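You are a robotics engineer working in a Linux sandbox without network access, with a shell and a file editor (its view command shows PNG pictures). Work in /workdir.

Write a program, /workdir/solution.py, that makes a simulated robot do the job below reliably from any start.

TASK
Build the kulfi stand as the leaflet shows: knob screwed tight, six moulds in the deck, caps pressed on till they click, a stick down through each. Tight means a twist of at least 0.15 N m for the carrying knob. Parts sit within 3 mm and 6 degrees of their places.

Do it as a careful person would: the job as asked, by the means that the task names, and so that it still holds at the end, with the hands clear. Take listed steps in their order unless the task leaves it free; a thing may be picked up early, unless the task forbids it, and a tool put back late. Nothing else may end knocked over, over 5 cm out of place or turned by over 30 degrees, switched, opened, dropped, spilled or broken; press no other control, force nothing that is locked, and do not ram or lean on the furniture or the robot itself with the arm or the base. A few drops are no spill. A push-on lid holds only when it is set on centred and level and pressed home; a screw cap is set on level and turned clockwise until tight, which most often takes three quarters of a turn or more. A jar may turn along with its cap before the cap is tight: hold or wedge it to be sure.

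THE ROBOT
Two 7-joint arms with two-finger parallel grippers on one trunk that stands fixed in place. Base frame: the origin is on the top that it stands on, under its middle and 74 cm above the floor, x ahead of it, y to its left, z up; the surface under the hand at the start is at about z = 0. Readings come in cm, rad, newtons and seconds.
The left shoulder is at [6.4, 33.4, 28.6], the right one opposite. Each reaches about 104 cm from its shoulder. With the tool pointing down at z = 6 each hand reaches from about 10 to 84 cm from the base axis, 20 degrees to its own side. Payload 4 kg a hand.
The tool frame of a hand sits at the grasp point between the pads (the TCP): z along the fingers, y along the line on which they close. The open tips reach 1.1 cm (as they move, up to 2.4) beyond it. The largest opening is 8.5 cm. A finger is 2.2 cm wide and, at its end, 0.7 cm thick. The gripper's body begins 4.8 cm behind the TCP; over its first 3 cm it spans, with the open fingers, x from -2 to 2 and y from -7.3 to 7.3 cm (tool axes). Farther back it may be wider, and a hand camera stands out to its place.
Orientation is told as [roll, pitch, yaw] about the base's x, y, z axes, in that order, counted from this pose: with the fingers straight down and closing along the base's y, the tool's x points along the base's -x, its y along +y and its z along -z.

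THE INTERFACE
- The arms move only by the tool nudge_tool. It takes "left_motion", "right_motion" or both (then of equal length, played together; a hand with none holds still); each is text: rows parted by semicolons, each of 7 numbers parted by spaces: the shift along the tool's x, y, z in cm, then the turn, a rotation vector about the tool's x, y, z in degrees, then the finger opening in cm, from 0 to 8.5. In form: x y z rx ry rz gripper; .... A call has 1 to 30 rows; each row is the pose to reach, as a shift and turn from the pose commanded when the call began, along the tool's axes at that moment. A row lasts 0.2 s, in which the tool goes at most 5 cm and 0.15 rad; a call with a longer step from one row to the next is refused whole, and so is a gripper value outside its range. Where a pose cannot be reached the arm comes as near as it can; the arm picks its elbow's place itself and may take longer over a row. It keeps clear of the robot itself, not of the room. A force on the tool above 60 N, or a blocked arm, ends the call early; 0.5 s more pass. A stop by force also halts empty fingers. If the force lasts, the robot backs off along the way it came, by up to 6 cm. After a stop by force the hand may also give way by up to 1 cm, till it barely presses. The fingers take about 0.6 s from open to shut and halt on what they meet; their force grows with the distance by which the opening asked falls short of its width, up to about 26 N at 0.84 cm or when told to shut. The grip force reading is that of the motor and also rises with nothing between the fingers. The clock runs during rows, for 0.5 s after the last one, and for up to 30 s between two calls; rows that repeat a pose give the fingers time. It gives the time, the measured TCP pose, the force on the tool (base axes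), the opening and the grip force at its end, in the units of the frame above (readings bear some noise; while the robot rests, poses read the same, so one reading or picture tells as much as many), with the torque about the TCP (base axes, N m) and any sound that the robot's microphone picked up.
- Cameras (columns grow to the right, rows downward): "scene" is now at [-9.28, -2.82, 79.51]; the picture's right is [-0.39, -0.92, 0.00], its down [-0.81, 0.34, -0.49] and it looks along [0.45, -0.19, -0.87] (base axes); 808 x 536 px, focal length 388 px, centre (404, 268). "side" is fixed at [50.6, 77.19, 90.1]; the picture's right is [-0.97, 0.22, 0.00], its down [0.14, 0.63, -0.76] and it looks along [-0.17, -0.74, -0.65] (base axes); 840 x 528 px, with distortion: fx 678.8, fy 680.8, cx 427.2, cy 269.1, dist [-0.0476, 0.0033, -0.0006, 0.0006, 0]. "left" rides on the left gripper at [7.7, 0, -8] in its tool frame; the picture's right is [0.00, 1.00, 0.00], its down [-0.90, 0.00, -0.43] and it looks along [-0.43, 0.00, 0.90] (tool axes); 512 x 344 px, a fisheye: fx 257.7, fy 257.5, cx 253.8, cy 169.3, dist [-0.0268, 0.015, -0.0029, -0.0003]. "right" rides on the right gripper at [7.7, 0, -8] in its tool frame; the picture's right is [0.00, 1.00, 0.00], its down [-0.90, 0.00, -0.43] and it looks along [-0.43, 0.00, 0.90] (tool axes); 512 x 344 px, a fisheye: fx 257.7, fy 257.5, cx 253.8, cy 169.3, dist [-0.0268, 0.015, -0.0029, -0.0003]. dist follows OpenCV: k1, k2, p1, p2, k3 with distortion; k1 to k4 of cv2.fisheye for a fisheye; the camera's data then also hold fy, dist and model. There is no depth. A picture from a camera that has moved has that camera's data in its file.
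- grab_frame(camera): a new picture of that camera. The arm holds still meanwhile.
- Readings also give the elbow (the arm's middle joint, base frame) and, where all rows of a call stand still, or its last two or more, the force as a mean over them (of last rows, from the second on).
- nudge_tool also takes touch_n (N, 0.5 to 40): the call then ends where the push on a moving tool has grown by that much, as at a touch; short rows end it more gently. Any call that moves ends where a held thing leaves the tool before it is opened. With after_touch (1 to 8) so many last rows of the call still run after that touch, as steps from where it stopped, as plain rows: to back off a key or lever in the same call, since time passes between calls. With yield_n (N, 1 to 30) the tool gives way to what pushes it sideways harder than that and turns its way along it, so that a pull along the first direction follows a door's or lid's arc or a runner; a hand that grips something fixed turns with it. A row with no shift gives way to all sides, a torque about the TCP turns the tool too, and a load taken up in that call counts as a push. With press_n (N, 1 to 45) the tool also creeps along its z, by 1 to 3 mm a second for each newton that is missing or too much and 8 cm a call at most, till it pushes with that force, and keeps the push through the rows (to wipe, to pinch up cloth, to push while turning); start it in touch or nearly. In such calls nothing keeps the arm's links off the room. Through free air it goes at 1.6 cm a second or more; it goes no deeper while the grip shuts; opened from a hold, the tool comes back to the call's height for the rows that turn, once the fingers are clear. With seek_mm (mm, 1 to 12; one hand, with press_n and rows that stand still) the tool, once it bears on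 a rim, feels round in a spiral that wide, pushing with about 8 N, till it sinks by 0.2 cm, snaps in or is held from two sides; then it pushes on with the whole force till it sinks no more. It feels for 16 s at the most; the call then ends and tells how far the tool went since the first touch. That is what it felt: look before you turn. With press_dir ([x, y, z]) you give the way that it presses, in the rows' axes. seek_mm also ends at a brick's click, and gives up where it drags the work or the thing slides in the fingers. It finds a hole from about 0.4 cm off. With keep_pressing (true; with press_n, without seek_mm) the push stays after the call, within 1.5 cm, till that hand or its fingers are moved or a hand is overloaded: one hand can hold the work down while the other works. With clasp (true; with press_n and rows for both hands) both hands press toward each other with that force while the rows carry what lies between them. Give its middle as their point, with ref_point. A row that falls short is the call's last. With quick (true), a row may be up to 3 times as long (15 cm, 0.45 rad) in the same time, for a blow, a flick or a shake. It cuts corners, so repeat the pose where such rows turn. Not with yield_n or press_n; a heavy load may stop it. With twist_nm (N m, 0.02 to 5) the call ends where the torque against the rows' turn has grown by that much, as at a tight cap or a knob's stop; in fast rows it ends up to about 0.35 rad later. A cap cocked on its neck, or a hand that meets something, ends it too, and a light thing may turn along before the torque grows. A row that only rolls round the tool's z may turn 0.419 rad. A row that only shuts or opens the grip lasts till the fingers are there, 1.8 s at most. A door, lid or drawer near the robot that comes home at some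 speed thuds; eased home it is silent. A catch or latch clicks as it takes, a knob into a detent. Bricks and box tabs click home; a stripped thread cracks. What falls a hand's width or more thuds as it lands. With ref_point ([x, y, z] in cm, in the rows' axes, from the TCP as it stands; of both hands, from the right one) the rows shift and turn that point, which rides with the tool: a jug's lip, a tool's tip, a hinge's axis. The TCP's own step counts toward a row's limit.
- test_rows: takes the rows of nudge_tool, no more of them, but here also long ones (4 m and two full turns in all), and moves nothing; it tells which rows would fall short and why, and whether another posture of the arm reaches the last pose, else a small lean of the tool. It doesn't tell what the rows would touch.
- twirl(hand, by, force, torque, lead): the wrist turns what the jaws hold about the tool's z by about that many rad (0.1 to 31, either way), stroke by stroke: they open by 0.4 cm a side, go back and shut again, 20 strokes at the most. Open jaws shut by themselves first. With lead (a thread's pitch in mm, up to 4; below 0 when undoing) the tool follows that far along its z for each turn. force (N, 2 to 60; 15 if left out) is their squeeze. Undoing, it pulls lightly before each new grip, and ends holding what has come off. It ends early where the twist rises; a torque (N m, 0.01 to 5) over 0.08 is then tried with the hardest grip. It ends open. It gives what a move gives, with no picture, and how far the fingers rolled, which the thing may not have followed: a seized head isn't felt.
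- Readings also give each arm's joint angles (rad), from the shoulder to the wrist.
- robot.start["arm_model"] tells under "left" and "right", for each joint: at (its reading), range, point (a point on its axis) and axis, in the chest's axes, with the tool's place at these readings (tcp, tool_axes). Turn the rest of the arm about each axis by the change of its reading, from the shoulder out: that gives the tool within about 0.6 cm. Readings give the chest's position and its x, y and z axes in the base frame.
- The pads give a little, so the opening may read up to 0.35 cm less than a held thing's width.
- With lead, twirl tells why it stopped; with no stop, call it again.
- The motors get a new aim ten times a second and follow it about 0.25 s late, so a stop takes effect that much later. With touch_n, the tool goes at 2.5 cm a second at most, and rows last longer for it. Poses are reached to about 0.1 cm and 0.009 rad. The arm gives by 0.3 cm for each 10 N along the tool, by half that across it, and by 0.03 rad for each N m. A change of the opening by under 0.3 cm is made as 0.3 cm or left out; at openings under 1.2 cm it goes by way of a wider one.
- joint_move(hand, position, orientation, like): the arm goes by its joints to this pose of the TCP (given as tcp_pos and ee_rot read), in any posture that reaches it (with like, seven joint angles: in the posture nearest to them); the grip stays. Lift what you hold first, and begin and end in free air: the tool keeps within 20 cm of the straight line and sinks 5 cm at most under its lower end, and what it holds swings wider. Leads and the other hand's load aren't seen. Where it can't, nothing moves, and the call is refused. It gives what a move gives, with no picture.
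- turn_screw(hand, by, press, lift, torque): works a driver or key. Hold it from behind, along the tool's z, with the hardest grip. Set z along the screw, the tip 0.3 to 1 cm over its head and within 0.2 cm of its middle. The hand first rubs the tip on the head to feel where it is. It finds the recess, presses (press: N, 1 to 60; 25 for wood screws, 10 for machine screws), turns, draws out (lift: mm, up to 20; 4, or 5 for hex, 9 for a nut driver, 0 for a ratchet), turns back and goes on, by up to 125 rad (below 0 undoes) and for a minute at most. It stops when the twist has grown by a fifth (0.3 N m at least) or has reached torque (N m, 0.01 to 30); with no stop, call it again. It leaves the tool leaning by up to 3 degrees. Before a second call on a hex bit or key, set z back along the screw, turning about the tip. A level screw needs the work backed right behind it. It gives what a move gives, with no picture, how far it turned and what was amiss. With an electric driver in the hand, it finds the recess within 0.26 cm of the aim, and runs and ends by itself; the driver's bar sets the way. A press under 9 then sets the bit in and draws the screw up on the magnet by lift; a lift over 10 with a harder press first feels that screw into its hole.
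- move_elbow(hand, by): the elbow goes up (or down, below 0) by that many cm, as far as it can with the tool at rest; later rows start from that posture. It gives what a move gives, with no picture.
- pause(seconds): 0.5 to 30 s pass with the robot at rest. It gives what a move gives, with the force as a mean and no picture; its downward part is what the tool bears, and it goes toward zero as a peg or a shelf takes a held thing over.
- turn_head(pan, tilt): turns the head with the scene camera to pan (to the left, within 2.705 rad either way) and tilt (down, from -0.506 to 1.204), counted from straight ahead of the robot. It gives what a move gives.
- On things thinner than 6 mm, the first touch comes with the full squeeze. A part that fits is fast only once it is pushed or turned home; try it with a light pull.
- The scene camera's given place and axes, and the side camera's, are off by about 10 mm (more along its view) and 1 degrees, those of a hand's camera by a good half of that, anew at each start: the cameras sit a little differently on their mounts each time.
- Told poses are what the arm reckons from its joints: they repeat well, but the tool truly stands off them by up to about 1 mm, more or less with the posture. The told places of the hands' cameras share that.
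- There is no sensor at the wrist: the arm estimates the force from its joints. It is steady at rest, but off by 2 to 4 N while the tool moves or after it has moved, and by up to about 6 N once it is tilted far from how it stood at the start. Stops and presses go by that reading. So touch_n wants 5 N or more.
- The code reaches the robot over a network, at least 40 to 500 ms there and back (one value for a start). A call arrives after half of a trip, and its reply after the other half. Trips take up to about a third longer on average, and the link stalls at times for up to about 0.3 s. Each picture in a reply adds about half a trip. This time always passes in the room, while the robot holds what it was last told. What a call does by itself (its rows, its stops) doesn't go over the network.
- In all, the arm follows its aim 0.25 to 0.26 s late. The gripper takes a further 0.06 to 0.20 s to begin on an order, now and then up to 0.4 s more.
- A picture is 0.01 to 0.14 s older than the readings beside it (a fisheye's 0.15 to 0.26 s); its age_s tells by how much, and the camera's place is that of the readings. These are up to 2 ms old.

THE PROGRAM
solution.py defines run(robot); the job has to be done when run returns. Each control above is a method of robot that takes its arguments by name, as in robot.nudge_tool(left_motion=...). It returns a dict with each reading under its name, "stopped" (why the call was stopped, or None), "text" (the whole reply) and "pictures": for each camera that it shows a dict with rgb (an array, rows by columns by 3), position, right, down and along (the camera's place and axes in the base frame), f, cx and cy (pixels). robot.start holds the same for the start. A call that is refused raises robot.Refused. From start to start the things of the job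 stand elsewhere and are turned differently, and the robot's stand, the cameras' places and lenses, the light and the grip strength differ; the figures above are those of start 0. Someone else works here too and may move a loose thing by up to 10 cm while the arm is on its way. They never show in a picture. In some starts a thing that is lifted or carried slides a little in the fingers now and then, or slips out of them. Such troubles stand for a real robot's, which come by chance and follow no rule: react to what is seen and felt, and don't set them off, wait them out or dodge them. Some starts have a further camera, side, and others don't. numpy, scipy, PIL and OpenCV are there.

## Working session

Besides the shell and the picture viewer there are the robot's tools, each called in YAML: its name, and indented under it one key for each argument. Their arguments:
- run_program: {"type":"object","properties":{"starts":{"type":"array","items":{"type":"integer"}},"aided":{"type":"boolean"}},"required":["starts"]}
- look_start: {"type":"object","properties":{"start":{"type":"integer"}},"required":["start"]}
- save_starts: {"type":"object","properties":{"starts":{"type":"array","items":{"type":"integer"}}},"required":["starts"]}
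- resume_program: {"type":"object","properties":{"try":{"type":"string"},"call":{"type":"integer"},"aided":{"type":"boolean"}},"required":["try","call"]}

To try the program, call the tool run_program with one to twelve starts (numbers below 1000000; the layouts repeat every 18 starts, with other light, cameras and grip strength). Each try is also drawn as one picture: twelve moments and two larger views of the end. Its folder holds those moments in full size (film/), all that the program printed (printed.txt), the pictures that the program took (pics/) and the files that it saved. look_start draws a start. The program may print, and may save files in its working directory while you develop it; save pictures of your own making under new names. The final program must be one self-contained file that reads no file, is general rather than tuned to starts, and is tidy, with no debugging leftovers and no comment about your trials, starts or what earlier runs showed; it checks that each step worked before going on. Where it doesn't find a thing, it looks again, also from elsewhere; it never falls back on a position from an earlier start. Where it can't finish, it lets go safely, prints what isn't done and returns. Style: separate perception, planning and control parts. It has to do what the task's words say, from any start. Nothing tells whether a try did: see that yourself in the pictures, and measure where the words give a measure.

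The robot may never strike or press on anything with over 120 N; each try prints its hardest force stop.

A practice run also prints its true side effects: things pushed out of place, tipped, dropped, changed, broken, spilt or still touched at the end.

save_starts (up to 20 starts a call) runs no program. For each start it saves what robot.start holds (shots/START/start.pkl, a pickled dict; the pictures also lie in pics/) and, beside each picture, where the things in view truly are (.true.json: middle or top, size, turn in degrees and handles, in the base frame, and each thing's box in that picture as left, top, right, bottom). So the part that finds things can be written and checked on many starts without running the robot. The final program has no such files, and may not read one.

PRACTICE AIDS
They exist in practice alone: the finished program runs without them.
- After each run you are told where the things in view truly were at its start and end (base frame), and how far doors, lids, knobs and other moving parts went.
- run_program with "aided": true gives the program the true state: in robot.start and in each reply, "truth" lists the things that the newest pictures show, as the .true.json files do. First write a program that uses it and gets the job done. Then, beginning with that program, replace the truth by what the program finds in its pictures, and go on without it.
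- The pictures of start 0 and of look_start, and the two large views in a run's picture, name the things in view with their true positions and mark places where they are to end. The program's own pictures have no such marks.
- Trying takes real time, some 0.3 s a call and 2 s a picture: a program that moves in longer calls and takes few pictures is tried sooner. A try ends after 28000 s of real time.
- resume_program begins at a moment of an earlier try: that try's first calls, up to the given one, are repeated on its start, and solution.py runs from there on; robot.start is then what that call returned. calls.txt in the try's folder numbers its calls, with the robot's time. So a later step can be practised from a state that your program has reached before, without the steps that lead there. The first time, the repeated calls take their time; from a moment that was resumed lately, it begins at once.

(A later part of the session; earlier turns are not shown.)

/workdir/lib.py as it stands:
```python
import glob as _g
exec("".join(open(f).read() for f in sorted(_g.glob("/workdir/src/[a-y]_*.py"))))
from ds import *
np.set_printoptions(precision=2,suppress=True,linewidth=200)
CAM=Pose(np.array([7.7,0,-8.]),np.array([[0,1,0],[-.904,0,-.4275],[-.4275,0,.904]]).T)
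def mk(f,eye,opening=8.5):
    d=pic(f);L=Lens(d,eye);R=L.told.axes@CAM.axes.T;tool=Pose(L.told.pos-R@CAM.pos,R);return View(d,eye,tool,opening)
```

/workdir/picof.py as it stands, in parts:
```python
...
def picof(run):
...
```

```bash
cd /workdir; cat lg.sh mock.sh ed.py src/z_dev.py src/z_force.txt; cat t_resc.py; ls runs
```

```text
#!/bin/bash
# lg.sh dir from to [width]
awk -v a=$2 -v b=$3 '/^[0-9]+ /{n=$1} n>=a && n<=b' runs/$1/log.txt | sed 's/stopped in row \([0-9]*\) ([a-z]* hand): the force on the tool changed by as much as was asked; the commanded/touch r\1/; s/>travel>follow//; s/fit_//; s/\.0,/,/g; s/\.0\]/]/g; s/, /,/g; s/seen_in //; s/{.touch_n.: /{t/; s/work>//; s/_work2>//; s/_pick2>//; s/>_play2//g; s/ Mz -*0.0[0-9]//; s/ q3 -*0\.[01]//; s/fetch>//; s/ e[0-9][0-9] / /' | grep -v "PIC\|every row" | { if [ -z "$ALL" ]; then sed 's/ ALL .*//'; else cat; fi; } | uniq | cut -c1-${4:-200}
#!/bin/bash
(timeout 570 python t_mock.py $1 $2 $3 0 1 2 3 4 5 12 13 14 > v/o1 & timeout 570 python t_mock.py $1 $2 $3 6 7 8 9 10 11 15 16 17 > v/o2; wait)
cat v/o1 v/o2 | grep -c "built 20.*is built"
cat v/o1 v/o2 | grep -v "built 20.*is built.$" | sed 's/|![a-z]* slip\.//g; s/drop //g; s/  */ /g; s/tilt /t/g; s/|Setback: there is no free way for the [a-z]* hand./|NW/g; s/moved [a-z]*|//g' | cut -c1-${4:-400}
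def sub(f, a, b, n=1):
    f='/workdir/src/'+f;s=open(f).read()
    assert s.count(a)>=1, (f,a)
    open(f,'w').write(s.replace(a,b,n))
def between(f,a,b,new):
    f='/workdir/src/'+f;s=open(f).read()
    i=s.index(a);j=s.index(b,i) if b else len(s)
    open(f,'w').write(s[:i]+new+s[j:])


# ---------------- development only
import sys as _sys, traceback as _tb, pickle as _pk
_LOG = open("log.txt", "w")
_JOB = []
def log(*a):
    print(*a, file=_LOG, flush=True)
def _r(v, n=2):
    return np.round(np.asarray(v, float), n).tolist()
def _stack():
    f, names = _sys._getframe(2), []
    while f:
        if f.f_code.co_name not in ("run", "attempt", "<module>", "play", "<listcomp>", "<genexpr>", "wrapper") and f.f_code.co_filename == _stack.__code__.co_filename:
            names.append(f.f_code.co_name)
        f = f.f_back
    return ">".join(names[::-1])
class Spy:
    def __init__(self, robot):
        self._robot, self.start, self.Refused, self.n = robot, robot.start, robot.Refused, 0
    def __getattr__(self, name):
        def wrapper(**kw):
            self.n += 1
            where = _stack()
            try:
                o = getattr(self._robot, name)(**kw)
            except self.Refused as e:
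                log(self.n, where, "REFUSED", name, e); raise
            h = "left" if "left_motion" in kw or "left" in (kw.get("hand"), kw.get("camera")) else "right"
            opts = {k: v for k, v in kw.items() if not k.endswith("motion") and k not in ("camera", "hand", "like", "orientation", "position")}
            if name == "test_rows":
                log(self.n, where, "test:", o["text"][:300].replace("\n", " ")); return o
            if name == "grab_frame":
                log(self.n, where, "PIC", h); return o
            heard = [l for l in o["text"].split("\n") if "heard" in l]
            tr = ""
            p = np.array(o[h + "_tcp_pos"])
            near = [t for t in o.get("truth", []) if np.hypot(*(p[:2] - t["centre"][:2])) < 2.5]
            if near:
                tr = " T " + "; ".join("%s %s z%s y%s t%s" % (t["name"][-5:], t["centre"][:2], t["foot_top_z"][0], t["yaw"], t["tilt"]) for t in near[-3:])
            if "search" in where or "left the tool" in str(o["stopped"]):
                tr += " ALL " + "; ".join("%s %s z%s y%s t%s" % (t["name"][-5:], t["centre"][:2], t["foot_top_z"], t["yaw"], t["tilt"]) for t in o.get("truth", []) if t["tilt"] > 4)
            q = o[h + "_joint angles"]
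            log(self.n, "%.0fs" % o["time"], where, h[0], _r(p), "F", _r(o[h + "_force"], 0), "Mz %.2f" % o[h + "_moment"][2], "w", o[h + "_width"],
                "q3 %.1f q7 %.1f e%.0f" % (q[2], q[6], o[h + "_elbow"][2]), opts or "", ("STOP " + o["stopped"][:100]) if o["stopped"] else "", *heard, tr)
            return o
        return wrapper
def _trace(cls, name, say):
    f = getattr(cls, name)
    def wrapper(self, *a, **k):
        r = f(self, *a, **k)
        text = say(self, r, *a)
        if text: log("   #", name, text)
        return r
    setattr(cls, name, wrapper)
def _fit(f):
    return "None" if not f else "%s yaw %.3f g %.2f sup %.2f seen %.2f" % (_r(f.xy), f.yaw, f.growth, f.support, f.seen)
def _seen(self, r, view, *a):
    return "%s at %s z%.2f: %s" % (self.kind.name, _r(self.xy), self.foot, _fit(r) if r else "NOT " + _fit(fit_outline(view, self.kind, self.xy, self.foot, self.yaw, .4)))
_trace(Thing, "seen_in", _seen)
_trace(Scene, "find_again", lambda s, r, t, v: "%s %s %s" % (t.kind.name, r, _r(t.xy)))
_trace(Scene, "find_stand", lambda s, r, v: "%s %s" % (r, _r(s.built(DECK)[0].xy)))
_trace(Scene, "chart", lambda s, r, v: "; ".join("%s %s %.2f" % (t.kind.name, _r(t.xy, 1), t.merit) for t in s.things if t.kind is not STICK))
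_trace(Scene, "calibrate", lambda s, r, v, g: " ".join(str(_r(np.r_[e.mount[:3], np.degrees(e.mount[3:])])) for e in dict.fromkeys(x.lens.eye for x in v)))
_trace(Arm, "look", lambda s, r: s.load and "foot %s%s" % (_r(s.load.foot), " SLID" if s.slid else ""))
def _th(t):
    return t and "%s mid %s axis %s%s%s" % (t.kind.name, _r(t.middle), _r(t.axis), " astray" * t.astray, " built" * t.built)
_trace(Rescuer, "push", lambda s, r, *a: "NONE" if not r else "%s %s from %s lean %.2f by %s" % (_th(r.thing), r.start.hand, _r(r.start.pose.pos), r.start.pose.lean, _r(r.shift)) + " DRAG" * r.drag)
def _plan(s, r, *a):
    return "NONE" if not r else "%s cost %.1f %s at %s twist %.1f lean %.2f griplean %.2f foot %s stop %s" % (_th(r.thing), r.cost, r.grasp.hand, _r(r.grasp.pose.pos), *to_polar(r.grasp.hand, r.grasp.pose)[3:], r.grasp.grip.lean, _r(r.grasp.grip.foot), r.stopover and (_r(r.stopover.pose.pos), _r(r.stopover.pose.lean))) + (" CLEAR %s" % _r(r.grasp.clear.pos) if r.grasp.clear else "")
_trace(Planner, "transfer", _plan)
_trace(Rescuer, "plan", _plan)
_trace(Scene, "recognise", lambda s, r, *a: str(_th(r)))
_trace(Scene, "track", lambda s, r, *a: str(_th(r)))
_trace(Trail, "follow", lambda s, r, *a: "None" if r is None else "score %.2f %s %s" % (r[0], _r(r[1]), _r(r[2])))
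#FORCE
def run(robot):
    import builtins
    plain = builtins.print
    def both(*a, **k):
        plain(*a, **k)
        if "file" not in k: plain("!!", *a, file=_LOG, flush=True)
    globals()["print"] = both
    try:
        Job(Spy(robot)).run()
    except Exception:
        log(_tb.format_exc()); print("DEV CRASH", _tb.format_exc()[-150:])

import collections as _c
_GONE, _PICKS, _DOOM = _c.Counter(), _c.Counter(), []
_RNG = np.random.default_rng()
_play, _pick, _work = Arm.play, Job.pick, Job.work
def _pick2(self, thing, grasp):
    ok = _pick(self, thing, grasp)
    if ok and not thing.astray:
        _PICKS[thing.kind.name] += 1
        if _PICKS[thing.kind.name] in _WHEN.get(thing.kind.name, ()):
            _DOOM.append(int(_RNG.integers(0, 8)))
    return ok
def _play2(self, poses, **o):
    if _DOOM and self.load:
        n = _DOOM.pop()
        if n:
            _play(self, poses[:n], **o)
        thing, self.opening, self.load = self.carried(), self.load.width + 0.7, None
        _play(self, poses[n:n + 3] or [self.aim] * 3)
        self.set_fingers(0.0)
        log("   # DROP", _th(thing))
        raise Lost(thing, "DROP")
    return _play(self, poses, **o)
Scene.loose = lambda s, k: [t for t in s.things if t.kind is k and not t.built and not hasattr(t, "given_up")]
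Scene.missing = lambda s: [k for k in (*s.SOUGHT, STICK) if len(s.loose(k) + s.built(k)) < k.count - _GONE[k]]
def _undone2(self):
    n = lambda k: len(self.scene.built(k))
    need = {DECK: 1, KNOB: 1, MOULD: 6 - _GONE[MOULD]}
    need[CAP] = min(need[MOULD], 6 - _GONE[CAP]); need[STICK] = min(need[CAP], 6 - _GONE[STICK])
    return [k for k in need if n(k) < need[k]]
def _work2(self):
    while True:
        try:
            return _work(self)
        except Hopeless as e:
            k = self.undone()[0]
            print("GIVE UP", k.name, e)
            if k.count == 1 or sum(_GONE.values()) > 5: raise
            if self.arm.load:
                self.withdraw()
            _GONE[k] += 1; self.lost = None
            for t in self.scene.loose(k):
                if t.astray: t.given_up = True
Job.pick, Arm.play, Job.undone, Job.work = _pick2, _play2, _undone2, _work2
from t_plan import *
import collections
N=int(sys.argv[2]);kind={k.name:k for k in (MOULD,CAP,STICK,KNOB)}[sys.argv[1]];res=collections.Counter();T0=time.time();tm=[]
for s in map(int,sys.argv[3:]):
  rng=np.random.default_rng(s)
  for n in range(N):
    sc=scene(s);P=Planner(sc);R=Rescuer(P);base=sc.loose(BASE)[0]
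    for k in (DECK,KNOB,MOULD,CAP,STICK):
        for i in range(k.count if k is not kind else rng.integers(k.count)):
            t=sc.loose(k)[rng.integers(len(sc.loose(k)))];sc.remove(t);build(sc,t,base.xy+(hole_offsets(0)[i] if k.count>1 else 0))
        if k is kind: break
    site=base.xy+hole_offsets(0)[len(sc.built(kind))]
    t=sc.loose(kind)[rng.integers(len(sc.loose(kind)))];sc.remove(t)
    while 1:
        xy=t.xy+(base.xy-t.xy)*rng.uniform(0,.7)+rng.normal(size=2)*5;d=unit(rng.uniform(0,6.28))
        th=stray(kind,at_height(xy,1.5 if kind in(CAP,KNOB) else 0.3),normed(at_height(d*1e-3,-1) if kind is CAP else at_height(d,0)))
        h=th.hull()[:,:2]
        if sc.ground.room_at(h).min()>0.5 and min(o.gap_to(h).min() for o in sc.things)>0 and np.linalg.norm(h[:,None]-TRUNK[:,:2],axis=2).min()>5: break
    sc.add(th);t0=time.time();p=R.plan(th,site);tm.append(time.time()-t0)
    np_=0
    while p is None and len(sc.loose(kind))>1:
        t=[t for t in sc.loose(kind) if t is not th][0];sc.remove(t);build(sc,t,site);site=base.xy+hole_offsets(0)[len(sc.built(kind))];p=R.plan(th,site);res['later']+=bool(p)
    while p is None and np_<4:
        t0=time.time();u=R.push(th);tm.append(time.time()-t0)
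        if not u: break
        np_+=1;hs=np.linspace(0,kind.length,28);c=u.start.pose.place([0,0,2.3]);w=normed(u.shift);P_=th.point(hs)-c;side=abs(P_[:,0]*w[1]-P_[:,1]*w[0])+.01*(P_@w);h=hs[side.argmin()] if kind.length>5 else kind.length/2
        sc.remove(th);th=sc.add(R.pushed(th,h,u.shift-.7*w*(not u.drag)));res["drag"]+=u.drag;p=R.plan(th,site)
    if np_: res['pushes',np_,bool(p)]+=1
    if p is None: res['none']+=1;print(s,'NONE',np_,th.middle.round(),th.axis.round(1),len(R.grasps(th)),'grasps base',base.xy.round(),'open %.1f'%R.openness(th,[t for t in sc.things if t is not th]),'room %.1f'%sc.ground.room_at(th.middle[None,:2])[0],min((round(float(t.gap_to(th.middle[:2])),1),t.kind.name) for t in sc.things if t is not th));continue
    g=p.grasp
    direct=p.stopover is None or g.grip.part(p.stopover.pose).tilt<1.1
    res['direct' if direct else 'lay']+=1
    if not P.route(g.hand,station(g.hand,*PARK[g.hand]),g.pose.raised(6),hand_balls(g.grip.opening)): print(s,'NOWAY',xy.round())
print(kind.name,sorted(res.items(),key=str),'time mean %.1f max %.1f'%(np.mean(tm),max(tm)))
002_start0
003_start0
004_start0
005_start0
006_start0
007_start0
008_start0
009_start0
010_start0
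011_start1
011_start10
011_start11
011_start12
011_start2
011_start3
011_start4
011_start5
011_start6
011_start7
011_start8
011_start9
012_start1
012_start2
012_start8
013_start0
013_start10
013_start11
013_start12
013_start2
013_start3
013_start4
013_start5
013_start6
013_start7
013_start8
013_start9
014_start1
014_start13
014_start14
014_start15
014_start16
014_start17
015_start13
015_start14
015_start15
015_start16
015_start17
016_start18
016_start19
016_start20
016_start21
016_start22
016_start23
016_start24
016_start25
016_start26
016_start27
016_start28
016_start29
017_start1
017_start8
018_start30
018_start31
018_start32
018_start33
018_start34
018_start35
018_start36
018_start37
018_start38
018_start39
018_start40
018_start41
019_start0
019_start10
019_start11
019_start13
019_start14
019_start15
019_start16
019_start2
019_start4
019_start6
019_start8
019_start9
020_start0
```

```bash
cd /workdir; grep -n '^!!' runs/019_start4/log.txt | head -30; grep -n '^!!' runs/019_start11/log.txt | head -30; tail -3 runs/019_start4/log.txt | cut -c1-200
```

```text
98:!! Setback: the knob DROP.
256:!! Setback: the mould DROP.
335:!! Setback: the mould DROP.
708:!! Setback: the stick DROP.
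773:!! Setback: the stick didn't go in.
924:!! Setback: the stick isn't in its place.
955:!! GIVE UP stick no hand can get at a stick
956:!! The kulfi stand is built.
96:!! Setback: the knob DROP.
118:!! Setback: the knob isn't where it was.
140:!! Setback: the knob isn't where it was.
162:!! Setback: the knob isn't where it was.
318:!! Setback: the mould DROP.
462:!! Setback: the mould DROP.
982:!! Setback: the cap has slipped out of the fingers.
1101:!! Setback: the stick DROP.
1251:!! GIVE UP stick no hand can get at a stick
1252:!! The kulfi stand is built.
!! The kulfi stand is built.
759 1328s withdraw>park>travel>follow>_play2>order r [36.5, -49.28, 27.23] F [-0.0, 0.0, -1.0] Mz -0.08 w 8.47 q3 -0.6 q7 0.9 e70   
760 1331s withdraw>park>travel>follow>_play2>order r [20.41, -64.93, 34.01] F [0.0, 1.0, -1.0] Mz 0.07 w 8.47 q3 -0.1 q7 -0.0 e70   
```

```bash
cd /workdir; sed -n 705,956p runs/019_start4/log.txt | sed 's/stopped in row \([0-9]*\) ([a-z]* hand): the force on the tool changed by as much as was asked; the commanded/touch r\1/; s/>travel>follow//; s/fit_//; s/\.0,/,/g; s/\.0\]/]/g; s/, /,/g; s/seen_in //; s/{.touch_n.: /{t/; s/work>//; s/_work2>//; s/_pick2>//; s/>_play2//g; s/>order//; s/ Mz -*0.0[0-9]//; s/ q3 -*0\.[01]//; s/fetch>//; s/ e[0-9][0-9] / /; s/ ALL .*//' | grep -v "PIC\|every row\|views_from>follow" | uniq | cut -c1-220 | sed -n '1,75p'
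```

```text
   # DROP stick mid [43.68,-42.62,17.53] axis [-0,0,1]
!! Setback: the stick DROP.
557 951s back_off>rise r [41.86,-32.45,32.23] F [-1,-0,-1] w 0.0 q3 -0.2 q7 -0.0   
   # recognise None
   # follow score 0.73 [44.98,-38.91,5.83] [0.01,0.55,0.83]
   # track stick mid [44.98,-38.92,5.79] axis [0.01,0.55,0.83] astray
   # plan stick mid [44.98,-38.92,5.79] axis [0.01,0.55,0.83] astray cost 5.9 right at [45.03,-35.46,13.17] twist -1.9 lean 0.00 griplean -0.55 foot [6.64,-0,13] stop None
569 stick>pick_fallen>approach>can_follow test: right hand would fall short: row 13,14,15,16,17 (row 13: joint 6,7 at its end (1 is at the shoulder); short by 0.3 cm and 0.785 rad; another posture of the arm reaches the 
   # plan stick mid [44.98,-38.92,5.79] axis [0.01,0.55,0.83] astray cost 5.9 right at [45.03,-35.46,13.17] twist 1.2 lean 0.00 griplean 0.55 foot [-6.64,0,13] stop None
571 978s stick>pick_fallen>approach>follow r [45.01,-35.51,25.17] F [-1,0,-1] w 2.4 q3 -0.7 q7 1.0   
572 980s stick>pick_fallen>go>follow r [45.02,-35.42,18.16] F [-0,-0,-1] w 2.4 q3 -0.7 q7 0.9   
573 984s stick>pick_fallen>lower>slide r [45.01,-35.49,13.03] F [-2,-0,-0] Mz 0.13 w 2.4 q3 -0.6 q7 0.8 {t6.0}  
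574 985s stick>pick_fallen>seize>set_fingers r [45.04,-35.52,13.07] F [-1,-2,1] Mz 0.14 w 0.65 q3 -0.6 q7 0.8   
575 986s stick>pick_fallen>rise r [44.99,-35.48,16.03] F [-1,-0,1] w 0.6 q3 -0.7 q7 0.9   
   # look foot [-6.63,-0,12.88]
   # cap at [42.47,-23.58] z8.30: [42.46,-23.61] yaw 0.997 g -0.04 sup 0.97 seen 1.00
578 992s stick>insert>sight r [42.18,-24.16,29.58] F [-1,0,-3] w 0.55 q3 -0.8 q7 1.2   
579 993s stick>insert>sight r [41.94,-24.58,31.7] F [-0,-1,-3] w 0.55 q3 -0.8 q7 1.5   
580 994s stick>insert>go>follow r [41.82,-24.47,27.19] F [0,-0,-2] Mz 0.21 w 0.55 q3 -0.8 q7 1.6   
581 999s stick>insert>lower>slide r [41.85,-24.44,20.09] F [-0,0,-2] Mz 0.14 w 0.55 q3 -0.8 q7 1.6 {t6.0} STOP touch r18 
582 1000s stick>insert>lower>slide r [41.92,-24.47,20.01] F [-1,-0,-1] w 0.55 q3 -0.8 q7 1.6 {t8.0} STOP touch r3  
583 1001s stick>insert>rise r [41.82,-24.49,25.52] F [-0,-0,-2] w 0.55 q3 -0.8 q7 1.6   
584 1002s stick>insert>go>follow r [42.3,-24.53,25.43] F [-1,-0,-2] w 0.55 q3 -0.8 q7 1.6   
585 1006s stick>insert>lower>slide r [42.37,-24.49,19.91] F [1,-2,-2] Mz 0.26 w 0.55 q3 -0.8 q7 1.6 {t6.0} STOP touch r17 
586 1008s stick>insert>lower>slide r [42.31,-24.54,19.84] F [-0,-2,-3] Mz 0.17 w 0.55 q3 -0.8 q7 1.6 {t8.0} STOP touch r3  
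587 1009s stick>insert>rise r [42.24,-24.52,25.51] F [-1,-1,-3] w 0.55 q3 -0.8 q7 1.6   
588 1010s stick>insert>go>follow r [41.55,-24.56,25.43] F [-0,-0,-2] w 0.55 q3 -0.8 q7 1.6   
589 1014s stick>insert>lower>slide r [41.64,-24.55,19.74] F [-0,-1,-3] Mz 0.16 w 0.55 q3 -0.8 q7 1.6 {t6.0} STOP touch r17 
590 1016s stick>insert>lower>slide r [41.57,-24.6,19.63] F [-1,-2,-3] w 0.55 q3 -0.8 q7 1.6 {t8.0} STOP touch r3  
591 1017s stick>insert>rise r [41.5,-24.55,25.56] F [1,-1,-3] Mz 0.22 w 0.55 q3 -0.8 q7 1.6   
592 1018s stick>insert>go>follow r [42.14,-24.28,25.34] F [1,-1,-3] Mz 0.18 w 0.55 q3 -0.8 q7 1.6   
593 1022s stick>insert>lower>slide r [42.1,-24.21,19.54] F [-0,1,-2] w 0.55 q3 -0.8 q7 1.6 {t6.0} STOP touch r18 
594 1024s stick>insert>lower>slide r [42.14,-24.21,19.38] F [0,1,-4] Mz 0.14 w 0.55 q3 -0.8 q7 1.6 {t8.0} STOP touch r3  
595 1025s stick>insert>rise r [42.06,-24.33,25.47] F [-1,-2,-4] w 0.55 q3 -0.8 q7 1.6   
596 1026s stick>insert>go>follow r [41.76,-24.83,25.42] F [-1,-0,-4] w 0.55 q3 -0.8 q7 1.6   
597 1031s stick>insert>lower>slide r [41.74,-24.77,19.31] F [-1,-0,-3] w 0.55 q3 -0.8 q7 1.7 {t6.0} STOP touch r19 
598 1032s stick>insert>lower>slide r [41.74,-24.76,19.05] F [-1,-1,-2] w 0.55 q3 -0.8 q7 1.7 {t8.0} STOP touch r3  
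599 1033s stick>insert>rise r [41.74,-24.8,25.53] F [-0,-0,-4] w 0.55 q3 -0.8 q7 1.6   
600 1034s stick>insert>go>follow r [41.65,-24.34,25.39] F [-1,-1,-3] w 0.55 q3 -0.8 q7 1.6   
601 1039s stick>insert>lower>slide r [41.74,-24.23,18.86] F [-1,-2,-2] w 0.55 q3 -0.8 q7 1.7 {t6.0} STOP touch r19 
602 1041s stick>insert>lower>slide r [41.68,-24.25,18.66] F [0,-1,-3] w 0.55 q3 -0.8 q7 1.7 {t8.0} STOP touch r4  
603 1042s stick>insert>rise r [41.63,-24.33,25.38] F [0,-2,-3] w 0.55 q3 -0.8 q7 1.6   
604 1043s stick>insert>go>follow r [42.07,-24.87,25.45] F [1,-1,-3] Mz 0.19 w 0.55 q3 -0.8 q7 1.6   
605 1050s stick>insert>lower>slide r [42.08,-24.8,14.9] F [0,0,-1] Mz 0.16 w 0.55 q3 -0.8 q7 1.7 {t6.0}  
606 1051s stick>insert>rise r [42.11,-24.87,25.43] F [-1,-1,-2] w 0.55 q3 -0.8 q7 1.6   
607 1052s stick>insert>put_aside>rise r [42.11,-24.86,29.46] F [1,-1,-3] w 0.55 q3 -0.8 q7 1.6   
609 1055s stick>insert>put_aside>set_down>approach>follow r [44.37,-8.29,22.5] F [-1,-0,0] Mz 0.16 w 0.55 q3 -0.5 q7 0.4   
610 1057s stick>insert>put_aside>set_down>approach>follow r [42.94,-0.52,10.67] F [-2,2,1] Mz 0.19 w 0.55 q3 -0.4 q7 0.3   
611 1060s stick>insert>put_aside>set_down>lower>slide r [42.89,-0.52,7.33] F [-2,1,-0] Mz 0.29 w 0.55 q3 -0.4 q7 0.3 {t6.0}  
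612 1062s stick>insert>put_aside>set_down>release>set_fingers r [42.88,-0.51,7.32] F [-2,1,-0] Mz 0.27 w 2.4 q3 -0.4 q7 0.3   heard: thud 
613 1063s stick>insert>put_aside>set_down>rise r [42.86,-0.44,13.33] F [2,1,0] Mz -0.11 w 2.4 q3 -0.4 q7 0.3   
!! Setback: the stick didn't go in.
614 1064s back_off>rise r [42.9,-0.46,18.39] F [-1,0,-1] w 2.4 q3 -0.4 q7 0.3   
   # recognise None
   # follow score 0.99 [41.83,-8.51,0.16] [-0.13,-0.99,0]
   # track stick mid [41.83,-8.51,0.3] axis [-0.13,-0.99,0] astray
   # plan stick mid [41.83,-8.51,0.3] axis [-0.13,-0.99,0] astray cost 0.8 right at [41.07,-14.1,2.47] twist 0.9 lean -0.00 griplean -1.57 foot [12.4,-0,2.17] stop None
628 1091s stick>pick_fallen>approach>lift_elbow r [33.17,-5.03,20.03] F [-1,-1,-0] w 8.53 q3 -0.5 q7 1.9 {'by': 3.8365537394619764}  
630 1095s stick>pick_fallen>approach>follow r [40.99,-14.16,14.45] F [1,-1,0] w 2.4 q7 0.9   
631 1097s stick>pick_fallen>go>follow r [41.06,-14.11,7.46] F [-0,0,-1] Mz 0.10 w 2.4 q7 0.9   
632 1101s stick>pick_fallen>lower>slide r [41.1,-14.09,2.36] F [-0,-0,2] w 2.4 q7 0.9 {t6.0}  
633 1103s stick>pick_fallen>seize>set_fingers r [41.1,-14.07,2.37] F [0,1,2] w 0.6 q7 0.9   
634 1104s stick>pick_fallen>rise r [41.03,-14.07,5.37] F [0,-1,-2] w 0.6 q7 0.9   
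   # look foot [12.37,-0,2.05]
   # cap at [42.46,-23.61] z8.30: [42.46,-23.62] yaw 0.997 g -0.05 sup 0.98 seen 0.75
637 1109s stick>insert>sight r [42.26,-22.91,22.74] F [0,1,1] w 0.6 q7 0.7   
638 1111s stick>insert>sight r [42.01,-21.99,27.36] F [-1,3,-1] w 0.6 q7 0.6   
639 1112s stick>insert>sight r [41.88,-21.68,29.53] F [0,4,-0] Mz -0.16 w 0.6 q3 0.2 q7 0.5   
640 1114s stick>insert>go>follow r [41.8,-21.62,25.12] F [1,4,-1] w 0.6 q3 0.2 q7 0.5   
641 1120s stick>insert>lower>slide r [41.81,-21.59,13.38] F [1,5,1] Mz -0.18 w 0.6 q7 0.3 {t6.0} STOP touch r28 
642 1122s stick>let_go>release>set_fingers r [41.81,-21.58,13.38] F [1,5,0] Mz -0.16 w 2.4 q7 0.3   
643 1123s stick>let_go>rise r [41.78,-21.64,19.41] F [1,5,-1] Mz -0.27 w 2.4 q7 0.4   
   # transfer stick mid [47.26,-49.87,7.35] axis [0,0,1] cost 0.6 right at [47.26,-49.87,13.8] twist -1.2 lean 0.00 griplean 0.00 foot [0,-0,13.2] stop None
645 stick>pick>approach>can_follow test: right hand would fall short: row 20,21,22 (row 20: joint 4 at its end (1 is at the shoulder); short by 0.9 cm and 2.374 rad; another posture of the arm reaches the last pose)
   # transfer stick mid [43.38,-54.48,7.35] axis [0,0,1] cost 0.6 right at [43.38,-54.48,13.8] twist 0.6 lean -0.00 griplean 0.00 foot [0,-0,13.2] stop None
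```

```bash
cd /workdir; sed -n 705,956p runs/019_start4/log.txt | sed 's/stopped in row \([0-9]*\) ([a-z]* hand): the force on the tool changed by as much as was asked; the commanded/touch r\1/; s/>travel>follow//; s/fit_//; s/\.0,/,/g; s/\.0\]/]/g; s/, /,/g; s/seen_in //; s/{.touch_n.: /{t/; s/work>//; s/_work2>//; s/_pick2>//; s/>_play2//g; s/>order//; s/ Mz -*0.0[0-9]//; s/ q3 -*0\.[01]//; s/fetch>//; s/ e[0-9][0-9] / /; s/ ALL .*//' | grep -v "PIC\|every row\|views_from>follow" | uniq | cut -c1-200 | tail -32; grep -n "test:" runs/019_start4/log.txt | grep -v "every row" | cut -c1-260
```

```text
709 1232s stick>insert>lower>slide r [36.09,-32.38,19.96] F [-1,0,-0] w 0.55 q3 0.2 q7 -0.1 {t6.0} STOP touch r14 
710 1233s stick>insert>lower>slide r [36.09,-32.28,19.9] F [-1,-0,-2] w 0.55 q3 0.2 q7 -0.1 {t8.0} STOP touch r3  
711 1234s stick>insert>rise r [35.97,-32.32,24.22] F [-0,-1,-2] w 0.55 q3 0.2 q7 -0.2   
712 1235s stick>insert>go>follow r [35.61,-32.9,24.19] F [-1,0,-2] w 0.55 q3 0.2 q7 -0.2   
713 1239s stick>insert>lower>slide r [35.62,-32.88,19.92] F [-1,-0,-1] w 0.55 q3 0.2 q7 -0.1 {t6.0} STOP touch r14 
714 1240s stick>insert>lower>slide r [35.69,-32.95,19.91] F [-1,-0,-1] w 0.55 q3 0.2 q7 -0.1 {t8.0} STOP touch r3  
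715 1241s stick>insert>rise r [35.58,-32.98,24.22] F [-1,1,-2] w 0.55 q3 0.2 q7 -0.1   
716 1242s stick>insert>go>follow r [35.51,-32.37,24.16] F [-1,0,-0] w 0.55 q3 0.2 q7 -0.2   
717 1246s stick>insert>lower>slide r [35.56,-32.36,19.92] F [-1,-0,-0] w 0.55 q3 0.2 q7 -0.1 {t6.0} STOP touch r13 
718 1247s stick>insert>lower>slide r [35.69,-32.37,19.91] F [-0,0,1] w 0.55 q3 0.2 q7 -0.1 {t8.0} STOP touch r3  
719 1248s stick>insert>rise r [35.53,-32.38,24.12] F [-0,-1,-2] w 0.55 q3 0.2 q7 -0.2   
720 1250s stick>insert>go>follow r [35.95,-32.98,24.23] F [-1,-0,-0] w 0.55 q3 0.2 q7 -0.1   
721 1253s stick>insert>lower>slide r [36.03,-32.97,19.88] F [1,-0,1] w 0.55 q3 0.2 q7 -0.1 {t6.0} STOP touch r14 
722 1254s stick>insert>lower>slide r [36.06,-32.93,19.85] F [0,-1,1] w 0.55 q3 0.2 q7 -0.1 {t8.0} STOP touch r3  
723 1256s stick>insert>rise r [35.9,-32.98,24.21] F [-0,-1,-2] w 0.55 q3 0.2 q7 -0.1   
724 1257s stick>insert>go>follow r [36.49,-32.72,24.18] F [-0,-1,-2] w 0.55 q3 0.2 q7 -0.1   
725 1262s stick>insert>lower>slide r [36.44,-32.65,16.12] F [-2,1,0] Mz 0.10 w 0.55 q3 0.2 q7 -0.1 {t6.0} STOP touch r23 
726 1263s stick>insert>lower>slide r [36.45,-32.65,16.12] F [-2,1,0] Mz 0.13 w 0.55 q3 0.2 q7 -0.1 {t8.0} STOP touch r3  
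727 1265s stick>let_go>release>set_fingers r [36.45,-32.65,16.11] F [-1,1,-1] Mz 0.12 w 2.4 q3 0.2 q7 -0.1   
728 1266s stick>let_go>rise r [36.49,-32.66,22.16] F [-1,-1,-1] w 2.4 q3 0.2 q7 -0.1   
!! Setback: the stick isn't in its place.
737 1281s back_off>rise r [35.67,-32.57,29.99] F [-1,-0,-2] w 2.4 q7 -1.6   
   # recognise None
   # follow score 0.47 [45.35,-32,5.98] [-0.96,-0.27,-0.01]
   # track stick mid [45.35,-32,5.98] axis [-0.96,-0.27,-0.01] astray
   # recognise None
   # follow score 0.44 [45.47,-32.06,5.94] [-0.96,-0.27,-0.02]
   # track stick mid [45.47,-32.06,5.94] axis [-0.96,-0.27,-0.02] astray
   # plan NONE
   # push NONE
!! GIVE UP stick no hand can get at a stick
!! The kulfi stand is built.
115:91 _work2>work>fit_knob>fetch>_pick2>pick>approach>can_follow>order test: right hand would fall short: row 13, 14, 15, 16, 17 (row 13: joint 6, 7 at its end (1 is at the shoulder); short by 0.3 cm and 0.541 rad; another posture of the arm reaches the last 
117:92 _work2>work>fit_knob>fetch>_pick2>pick>approach>can_follow>order test: right hand would fall short: row 14, 15, 16 (row 14: joint 6, 7 at its end (1 is at the shoulder); short by 0.1 cm and 0.384 rad; another posture of the arm reaches the last pose)
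725:569 _work2>work>fit_stick>fetch>pick_fallen>approach>can_follow>order test: right hand would fall short: row 13, 14, 15, 16, 17 (row 13: joint 6, 7 at its end (1 is at the shoulder); short by 0.3 cm and 0.785 rad; another posture of the arm reaches the las
812:645 _work2>work>fit_stick>fetch>_pick2>pick>approach>can_follow>order test: right hand would fall short: row 20, 21, 22 (row 20: joint 4 at its end (1 is at the shoulder); short by 0.9 cm and 2.374 rad; another posture of the arm reaches the last pose)
```

```bash
cd /workdir; ./lg.sh 019_start4 644 708 190 | sed 's/>order//' | grep -v "insert>go\|insert>rise" | head -60; ls runs/019_start4 runs/019_start4/film; grep -n -A25 "at its end\|at the end" runs/019_start4/printed.txt | head -5
```

```text
   # transfer stick mid [47.26,-49.87,7.35] axis [0,0,1] cost 0.6 right at [47.26,-49.87,13.8] twist -1.2 lean 0.00 griplean 0.00 foot [0,-0,13.2] stop None
645 stick>pick>approach>can_follow test: right hand would fall short: row 20,21,22 (row 20: joint 4 at its end (1 is at the shoulder); short by 0.9 cm and 2.374 rad; another posture of
   # transfer stick mid [43.38,-54.48,7.35] axis [0,0,1] cost 0.6 right at [43.38,-54.48,13.8] twist 0.6 lean -0.00 griplean 0.00 foot [0,-0,13.2] stop None
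647 1127s stick>pick>approach>follow r [45.61,-32.86,21.74] F [0,2,1] Mz 0.13 w 2.4 q3 0.2 q7 0.6   
648 1129s stick>pick>approach>follow r [45.74,-45.38,24.15] F [-0,1,-0] w 2.4 q3 0.3 q7 0.7   
649 1131s stick>pick>approach>follow r [43.38,-54.52,25.78] F [-1,-0,-2] w 2.4 q3 0.3 q7 0.7   
   # block at [45.27,-49.93] z0.00: [45.31,-50.03] yaw 0.026 g 0.01 sup 1.00 seen 1.00
651 1133s stick>pick>go>follow r [43.42,-54.58,17.78] F [-1,0,-1] w 2.4 q3 0.3 q7 0.8   
   # block at [45.31,-50.03] z0.00: [45.23,-50.16] yaw 0.024 g -0.03 sup 0.76 seen 1.00
653 1134s stick>pick>go>follow r [43.28,-54.72,16.34] F [-1,-1,-0] w 2.4 q3 0.3 q7 0.8   
654 1137s stick>pick>lower>slide r [43.34,-54.76,13.71] F [-1,-1,-0] w 2.4 q3 0.3 q7 0.8 {t6.0}  
655 1138s stick>pick>seize>set_fingers r [43.34,-54.68,13.81] F [-1,0,0] w 0.6 q3 0.3 q7 0.8   
656 1140s stick>pick>rise r [43.34,-54.7,20.28] F [-2,1,0] w 0.6 q3 0.4 q7 0.8   
657 1142s stick>insert>sight>measure>views_from>follow r [36.29,-39,30.42] F [-1,-1,-0] w 0.6 q3 0.2 q7 0.7   
   # look foot [0.01,-0,13.21]
   # cap at [40.66,-36.62] z8.30: [40.62,-36.59] yaw 2.798 g -0.06 sup 1.00 seen 1.00
659 1144s stick>insert>sight r [40.66,-36.53,30.43] F [-1,-0,-1] w 0.6 q3 0.2 q7 0.6   
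661 1152s stick>insert>lower>slide r [40.62,-36.68,14.23] F [-2,-1,-0] w 0.6 q7 0.7 {t6.0} STOP touch r28 
662 1153s stick>let_go>release>set_fingers r [40.62,-36.68,14.23] F [-1,-1,-1] w 2.4 q7 0.7   
663 1155s stick>let_go>rise r [40.6,-36.59,20.25] F [-1,-0,-1] Mz -0.10 w 2.4 q7 0.6   
   # transfer stick mid [47.23,-50.11,7.35] axis [0,0,1] cost 0.8 right at [47.23,-50.11,13.8] twist -0.8 lean 0.00 griplean 0.00 foot [0,-0,13.2] stop None
666 1159s stick>pick>approach>follow r [47.29,-50.09,25.74] F [-1,-0,-1] w 2.4 q3 0.5 q7 -0.6   
   # block at [45.23,-50.16] z0.00: [45.41,-50] yaw 0.025 g 0.06 sup 1.00 seen 1.00
668 1161s stick>pick>go>follow r [47.38,-49.96,17.78] F [-1,-0,-1] w 2.4 q3 0.5 q7 -0.6   
   # block at [45.41,-50] z0.00: [45.38,-49.99] yaw 0.026 g 0.07 sup 1.00 seen 0.87
670 1162s stick>pick>go>follow r [47.36,-49.99,16.31] F [-0,-0,-2] w 2.4 q3 0.5 q7 -0.6   
671 1165s stick>pick>lower>slide r [47.39,-49.95,13.82] F [0,-2,-2] Mz 0.16 w 2.4 q3 0.5 q7 -0.5 {t6.0}  
672 1166s stick>pick>seize>set_fingers r [47.4,-49.92,13.82] F [0,-2,-2] Mz 0.15 w 0.6 q3 0.5 q7 -0.5   
673 1168s stick>pick>rise r [47.35,-49.97,20.3] F [-2,-1,-2] w 0.6 q3 0.5 q7 -0.6   
674 1171s stick>insert>sight>measure>views_from>follow r [31.62,-24.26,30.37] F [1,-1,-1] w 0.6 q7 -0.7   
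   # look foot [0.01,-0,13.22]
   # cap at [36.32,-26.03] z8.30: [36.24,-26.05] yaw 1.703 g -0.06 sup 1.00 seen 1.00
676 1173s stick>insert>sight r [36.25,-26.03,30.37] F [0,1,-1] w 0.6 q3 0.2 q7 -0.6   
678 1181s stick>insert>lower>slide r [36.14,-26.01,14.21] F [-1,-1,1] w 0.6 q3 0.3 q7 -0.5 {t6.0} STOP touch r28 
679 1182s stick>let_go>release>set_fingers r [36.15,-26.01,14.2] F [-1,-1,-0] w 2.4 q3 0.3 q7 -0.5   
680 1184s stick>let_go>rise r [36.11,-26.03,20.3] F [-0,0,-2] Mz -0.14 w 2.4 q3 0.3 q7 -0.5   
   # transfer stick mid [47.5,-54.44,7.35] axis [0,0,1] cost 0.5 right at [47.5,-54.44,13.8] twist 0.0 lean 0.00 griplean 0.00 foot [0,-0,13.2] stop None
683 1188s stick>pick>approach>follow r [47.45,-54.41,25.77] F [-1,1,-1] w 2.4 q3 0.4 q7 0.2   
   # block at [45.38,-49.99] z0.00: [45.36,-50] yaw 0.027 g 0.06 sup 0.93 seen 1.00
685 1190s stick>pick>go>follow r [47.5,-54.44,17.77] F [-0,-1,0] w 2.4 q3 0.4 q7 0.2   
   # block at [45.36,-50] z0.00: [45.34,-49.94] yaw 0.022 g 0.08 sup 0.99 seen 0.84
687 1191s stick>pick>go>follow r [47.43,-54.39,16.29] F [-0,-1,-1] Mz 0.14 w 2.4 q3 0.4 q7 0.2   
688 1194s stick>pick>lower>slide r [47.43,-54.42,13.81] F [-1,-0,-1] Mz 0.13 w 2.4 q3 0.4 q7 0.2 {t6.0}  
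689 1195s stick>pick>seize>set_fingers r [47.42,-54.4,13.8] F [-1,-0,-0] Mz 0.14 w 0.6 q3 0.4 q7 0.2   
690 1196s stick>pick>rise r [47.48,-54.4,20.4] F [-1,1,-1] w 0.6 q3 0.4 q7 0.2   
691 1200s stick>insert>sight>measure>views_from>follow r [30.48,-31.56,30.3] F [0,-1,-1] w 0.6 q3 0.2 q7 -0.3   
   # look foot [0.02,-0,13.2]
   # cap at [35.41,-32.5] z8.30: NOT [34.63,-32.33] yaw -1.901 g -0.09 sup 0.94 seen 1.00
   # find_stand True [41.55,-30.13]
   # cap at [35.42,-32.48] z8.30: NOT [34.63,-32.33] yaw -1.901 g -0.08 sup 0.93 seen 1.00
   # find_again cap False [35.42,-32.48]
693 1202s stick>insert>sight>inspect>measure>views_from>follow r [35.61,-32.62,19.95] F [-3,-2,24] w 0.55 q3 0.2 q7 -0.2   
   # look foot [0.02,-0,13.2]
   # cap at [35.42,-32.48] z8.30: [35.61,-32.58] yaw -1.901 g -0.08 sup 0.88 seen 0.90
695 1205s stick>insert>sight r [35.48,-32.53,29.42] F [-0,1,-2] w 0.55 q3 0.2 q7 -0.2   
697 1210s stick>insert>lower>slide r [35.83,-32.77,19.96] F [-0,-2,1] w 0.55 q3 0.2 q7 -0.1 {t6.0} STOP touch r16 
698 1211s stick>insert>lower>slide r [35.9,-32.8,19.98] F [-1,-1,2] w 0.55 q3 0.2 q7 -0.1 {t8.0} STOP touch r3  
701 1217s stick>insert>lower>slide r [36.21,-32.79,19.95] F [-0,-0,-0] w 0.55 q3 0.2 q7 -0.1 {t6.0} STOP touch r14 
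702 1218s stick>insert>lower>slide r [36.14,-32.8,19.94] F [1,-1,0] w 0.55 q3 0.2 q7 -0.1 {t8.0} STOP touch r3  
705 1224s stick>insert>lower>slide r [35.53,-32.69,19.96] F [-0,0,-0] w 0.55 q3 0.2 q7 -0.1 {t6.0} STOP touch r14 
runs/019_start4:
calls.txt
film
film.png
log.txt
pics
printed.txt
solution.py

runs/019_start4/film:
00_0s.png
01_47s.png
02_106s.png
03_150s.png
04_214s.png
05_310s.png
06_485s.png
07_666s.png
08_822s.png
09_961s.png
10_1188s.png
11_1332s.png
```

```bash
cd /workdir; cat picof.py t_crop.py; grep -n "^692 \|^694 " runs/019_start4/calls.txt | cut -c1-200
```

```text
"""picof(run) -> list of (call, where, file, following '#' lines)"""
import glob,re
def picof(run):
    L=open(f'/workdir/runs/{run}/log.txt').read().split('\n')
    fs=[f for f in sorted(glob.glob(f'/workdir/runs/{run}/pics/*t.png'),key=lambda f:int(f.split('/')[-1].split('_')[0])) if not f.split('/')[-1].startswith('000')]
    out=[];last=''
    for i,l in enumerate(L):
        if ' PIC ' in l:
            notes=[]
            for m in L[i+1:]:
                if not m.startswith('   #'): break
                notes.append(m[5:])
            w=float(re.search(r' w ([-\d.]+)',last).group(1))
            out.append(dict(call=int(l.split()[0]),where=l.split()[1],f=fs[len(out)],notes=notes,w=w,last=last))
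        elif ' w ' in l and l[:1].isdigit(): last=l
    assert len(out)==len(fs),(len(out),len(fs))
    return out
def views(run,test=lambda p:True):
    import lib,numpy as np
    P=picof(run);eyes={h:lib.Eye() for h in lib.HANDS}
    for p in P:
        h='right' if 'right' in p['f'] else 'left';e=eyes[h]
        if len(e.table_colours)<9 or test(p): v=lib.mk(p['f'],e,p['w'])
        if test(p): p['hand']=h;yield p,v
        for n in p['notes']:
            if n.startswith('calibrate'):
                m=[np.array(eval(x)) for x in re.findall(r'\[.*?\]',n)]
                for hh,x in zip(('left','right') if len(m)==2 else (h,),m): eyes[hh].mount=np.r_[x[:3],np.radians(x[3:])]
import sys
from lib import *
from picof import picof,views
def crops(run,lo,hi,p,half=28,n=5):
    out=[]
    for q,v in views(run,lambda q:lo<=q['call']<=hi):
        c=v.lens.project(np.array(p)).round().astype(int);im=cv2.imread(q['f'])
        im=cv2.copyMakeBorder(im,200,200,200,200,cv2.BORDER_CONSTANT);c=(c+200).clip(half,[900-half,740-half])
        cr=im[c[1]-half:c[1]+half,c[0]-half:c[0]+half].astype(float)
        cr=(255*(cr/255)**.6).astype(np.uint8)
        out.append(cv2.resize(cr,(224,224),interpolation=cv2.INTER_CUBIC))
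    out=out[-n:]
    return np.hstack(out+[out[0]*0]*(n-len(out)))
if __name__=='__main__':
    rows=[crops(a.split(':')[0],*map(int,a.split(':')[1:3]),eval(a.split(':')[3])) for a in sys.argv[1:]]
    cv2.imwrite('v/a.png',np.vstack(rows))
692:692 1199.9 s grab_frame
694:694 1202.7 s grab_frame
```

```bash
cd /workdir; python -c "
from picof import picof
import cv2,numpy as np
P=[p for p in picof('019_start4') if p['call'] in (675,692,694)]
cv2.imwrite('v/a.png',np.hstack([cv2.imread(p['f']) for p in P]))
"
```

```text
(no output)
```

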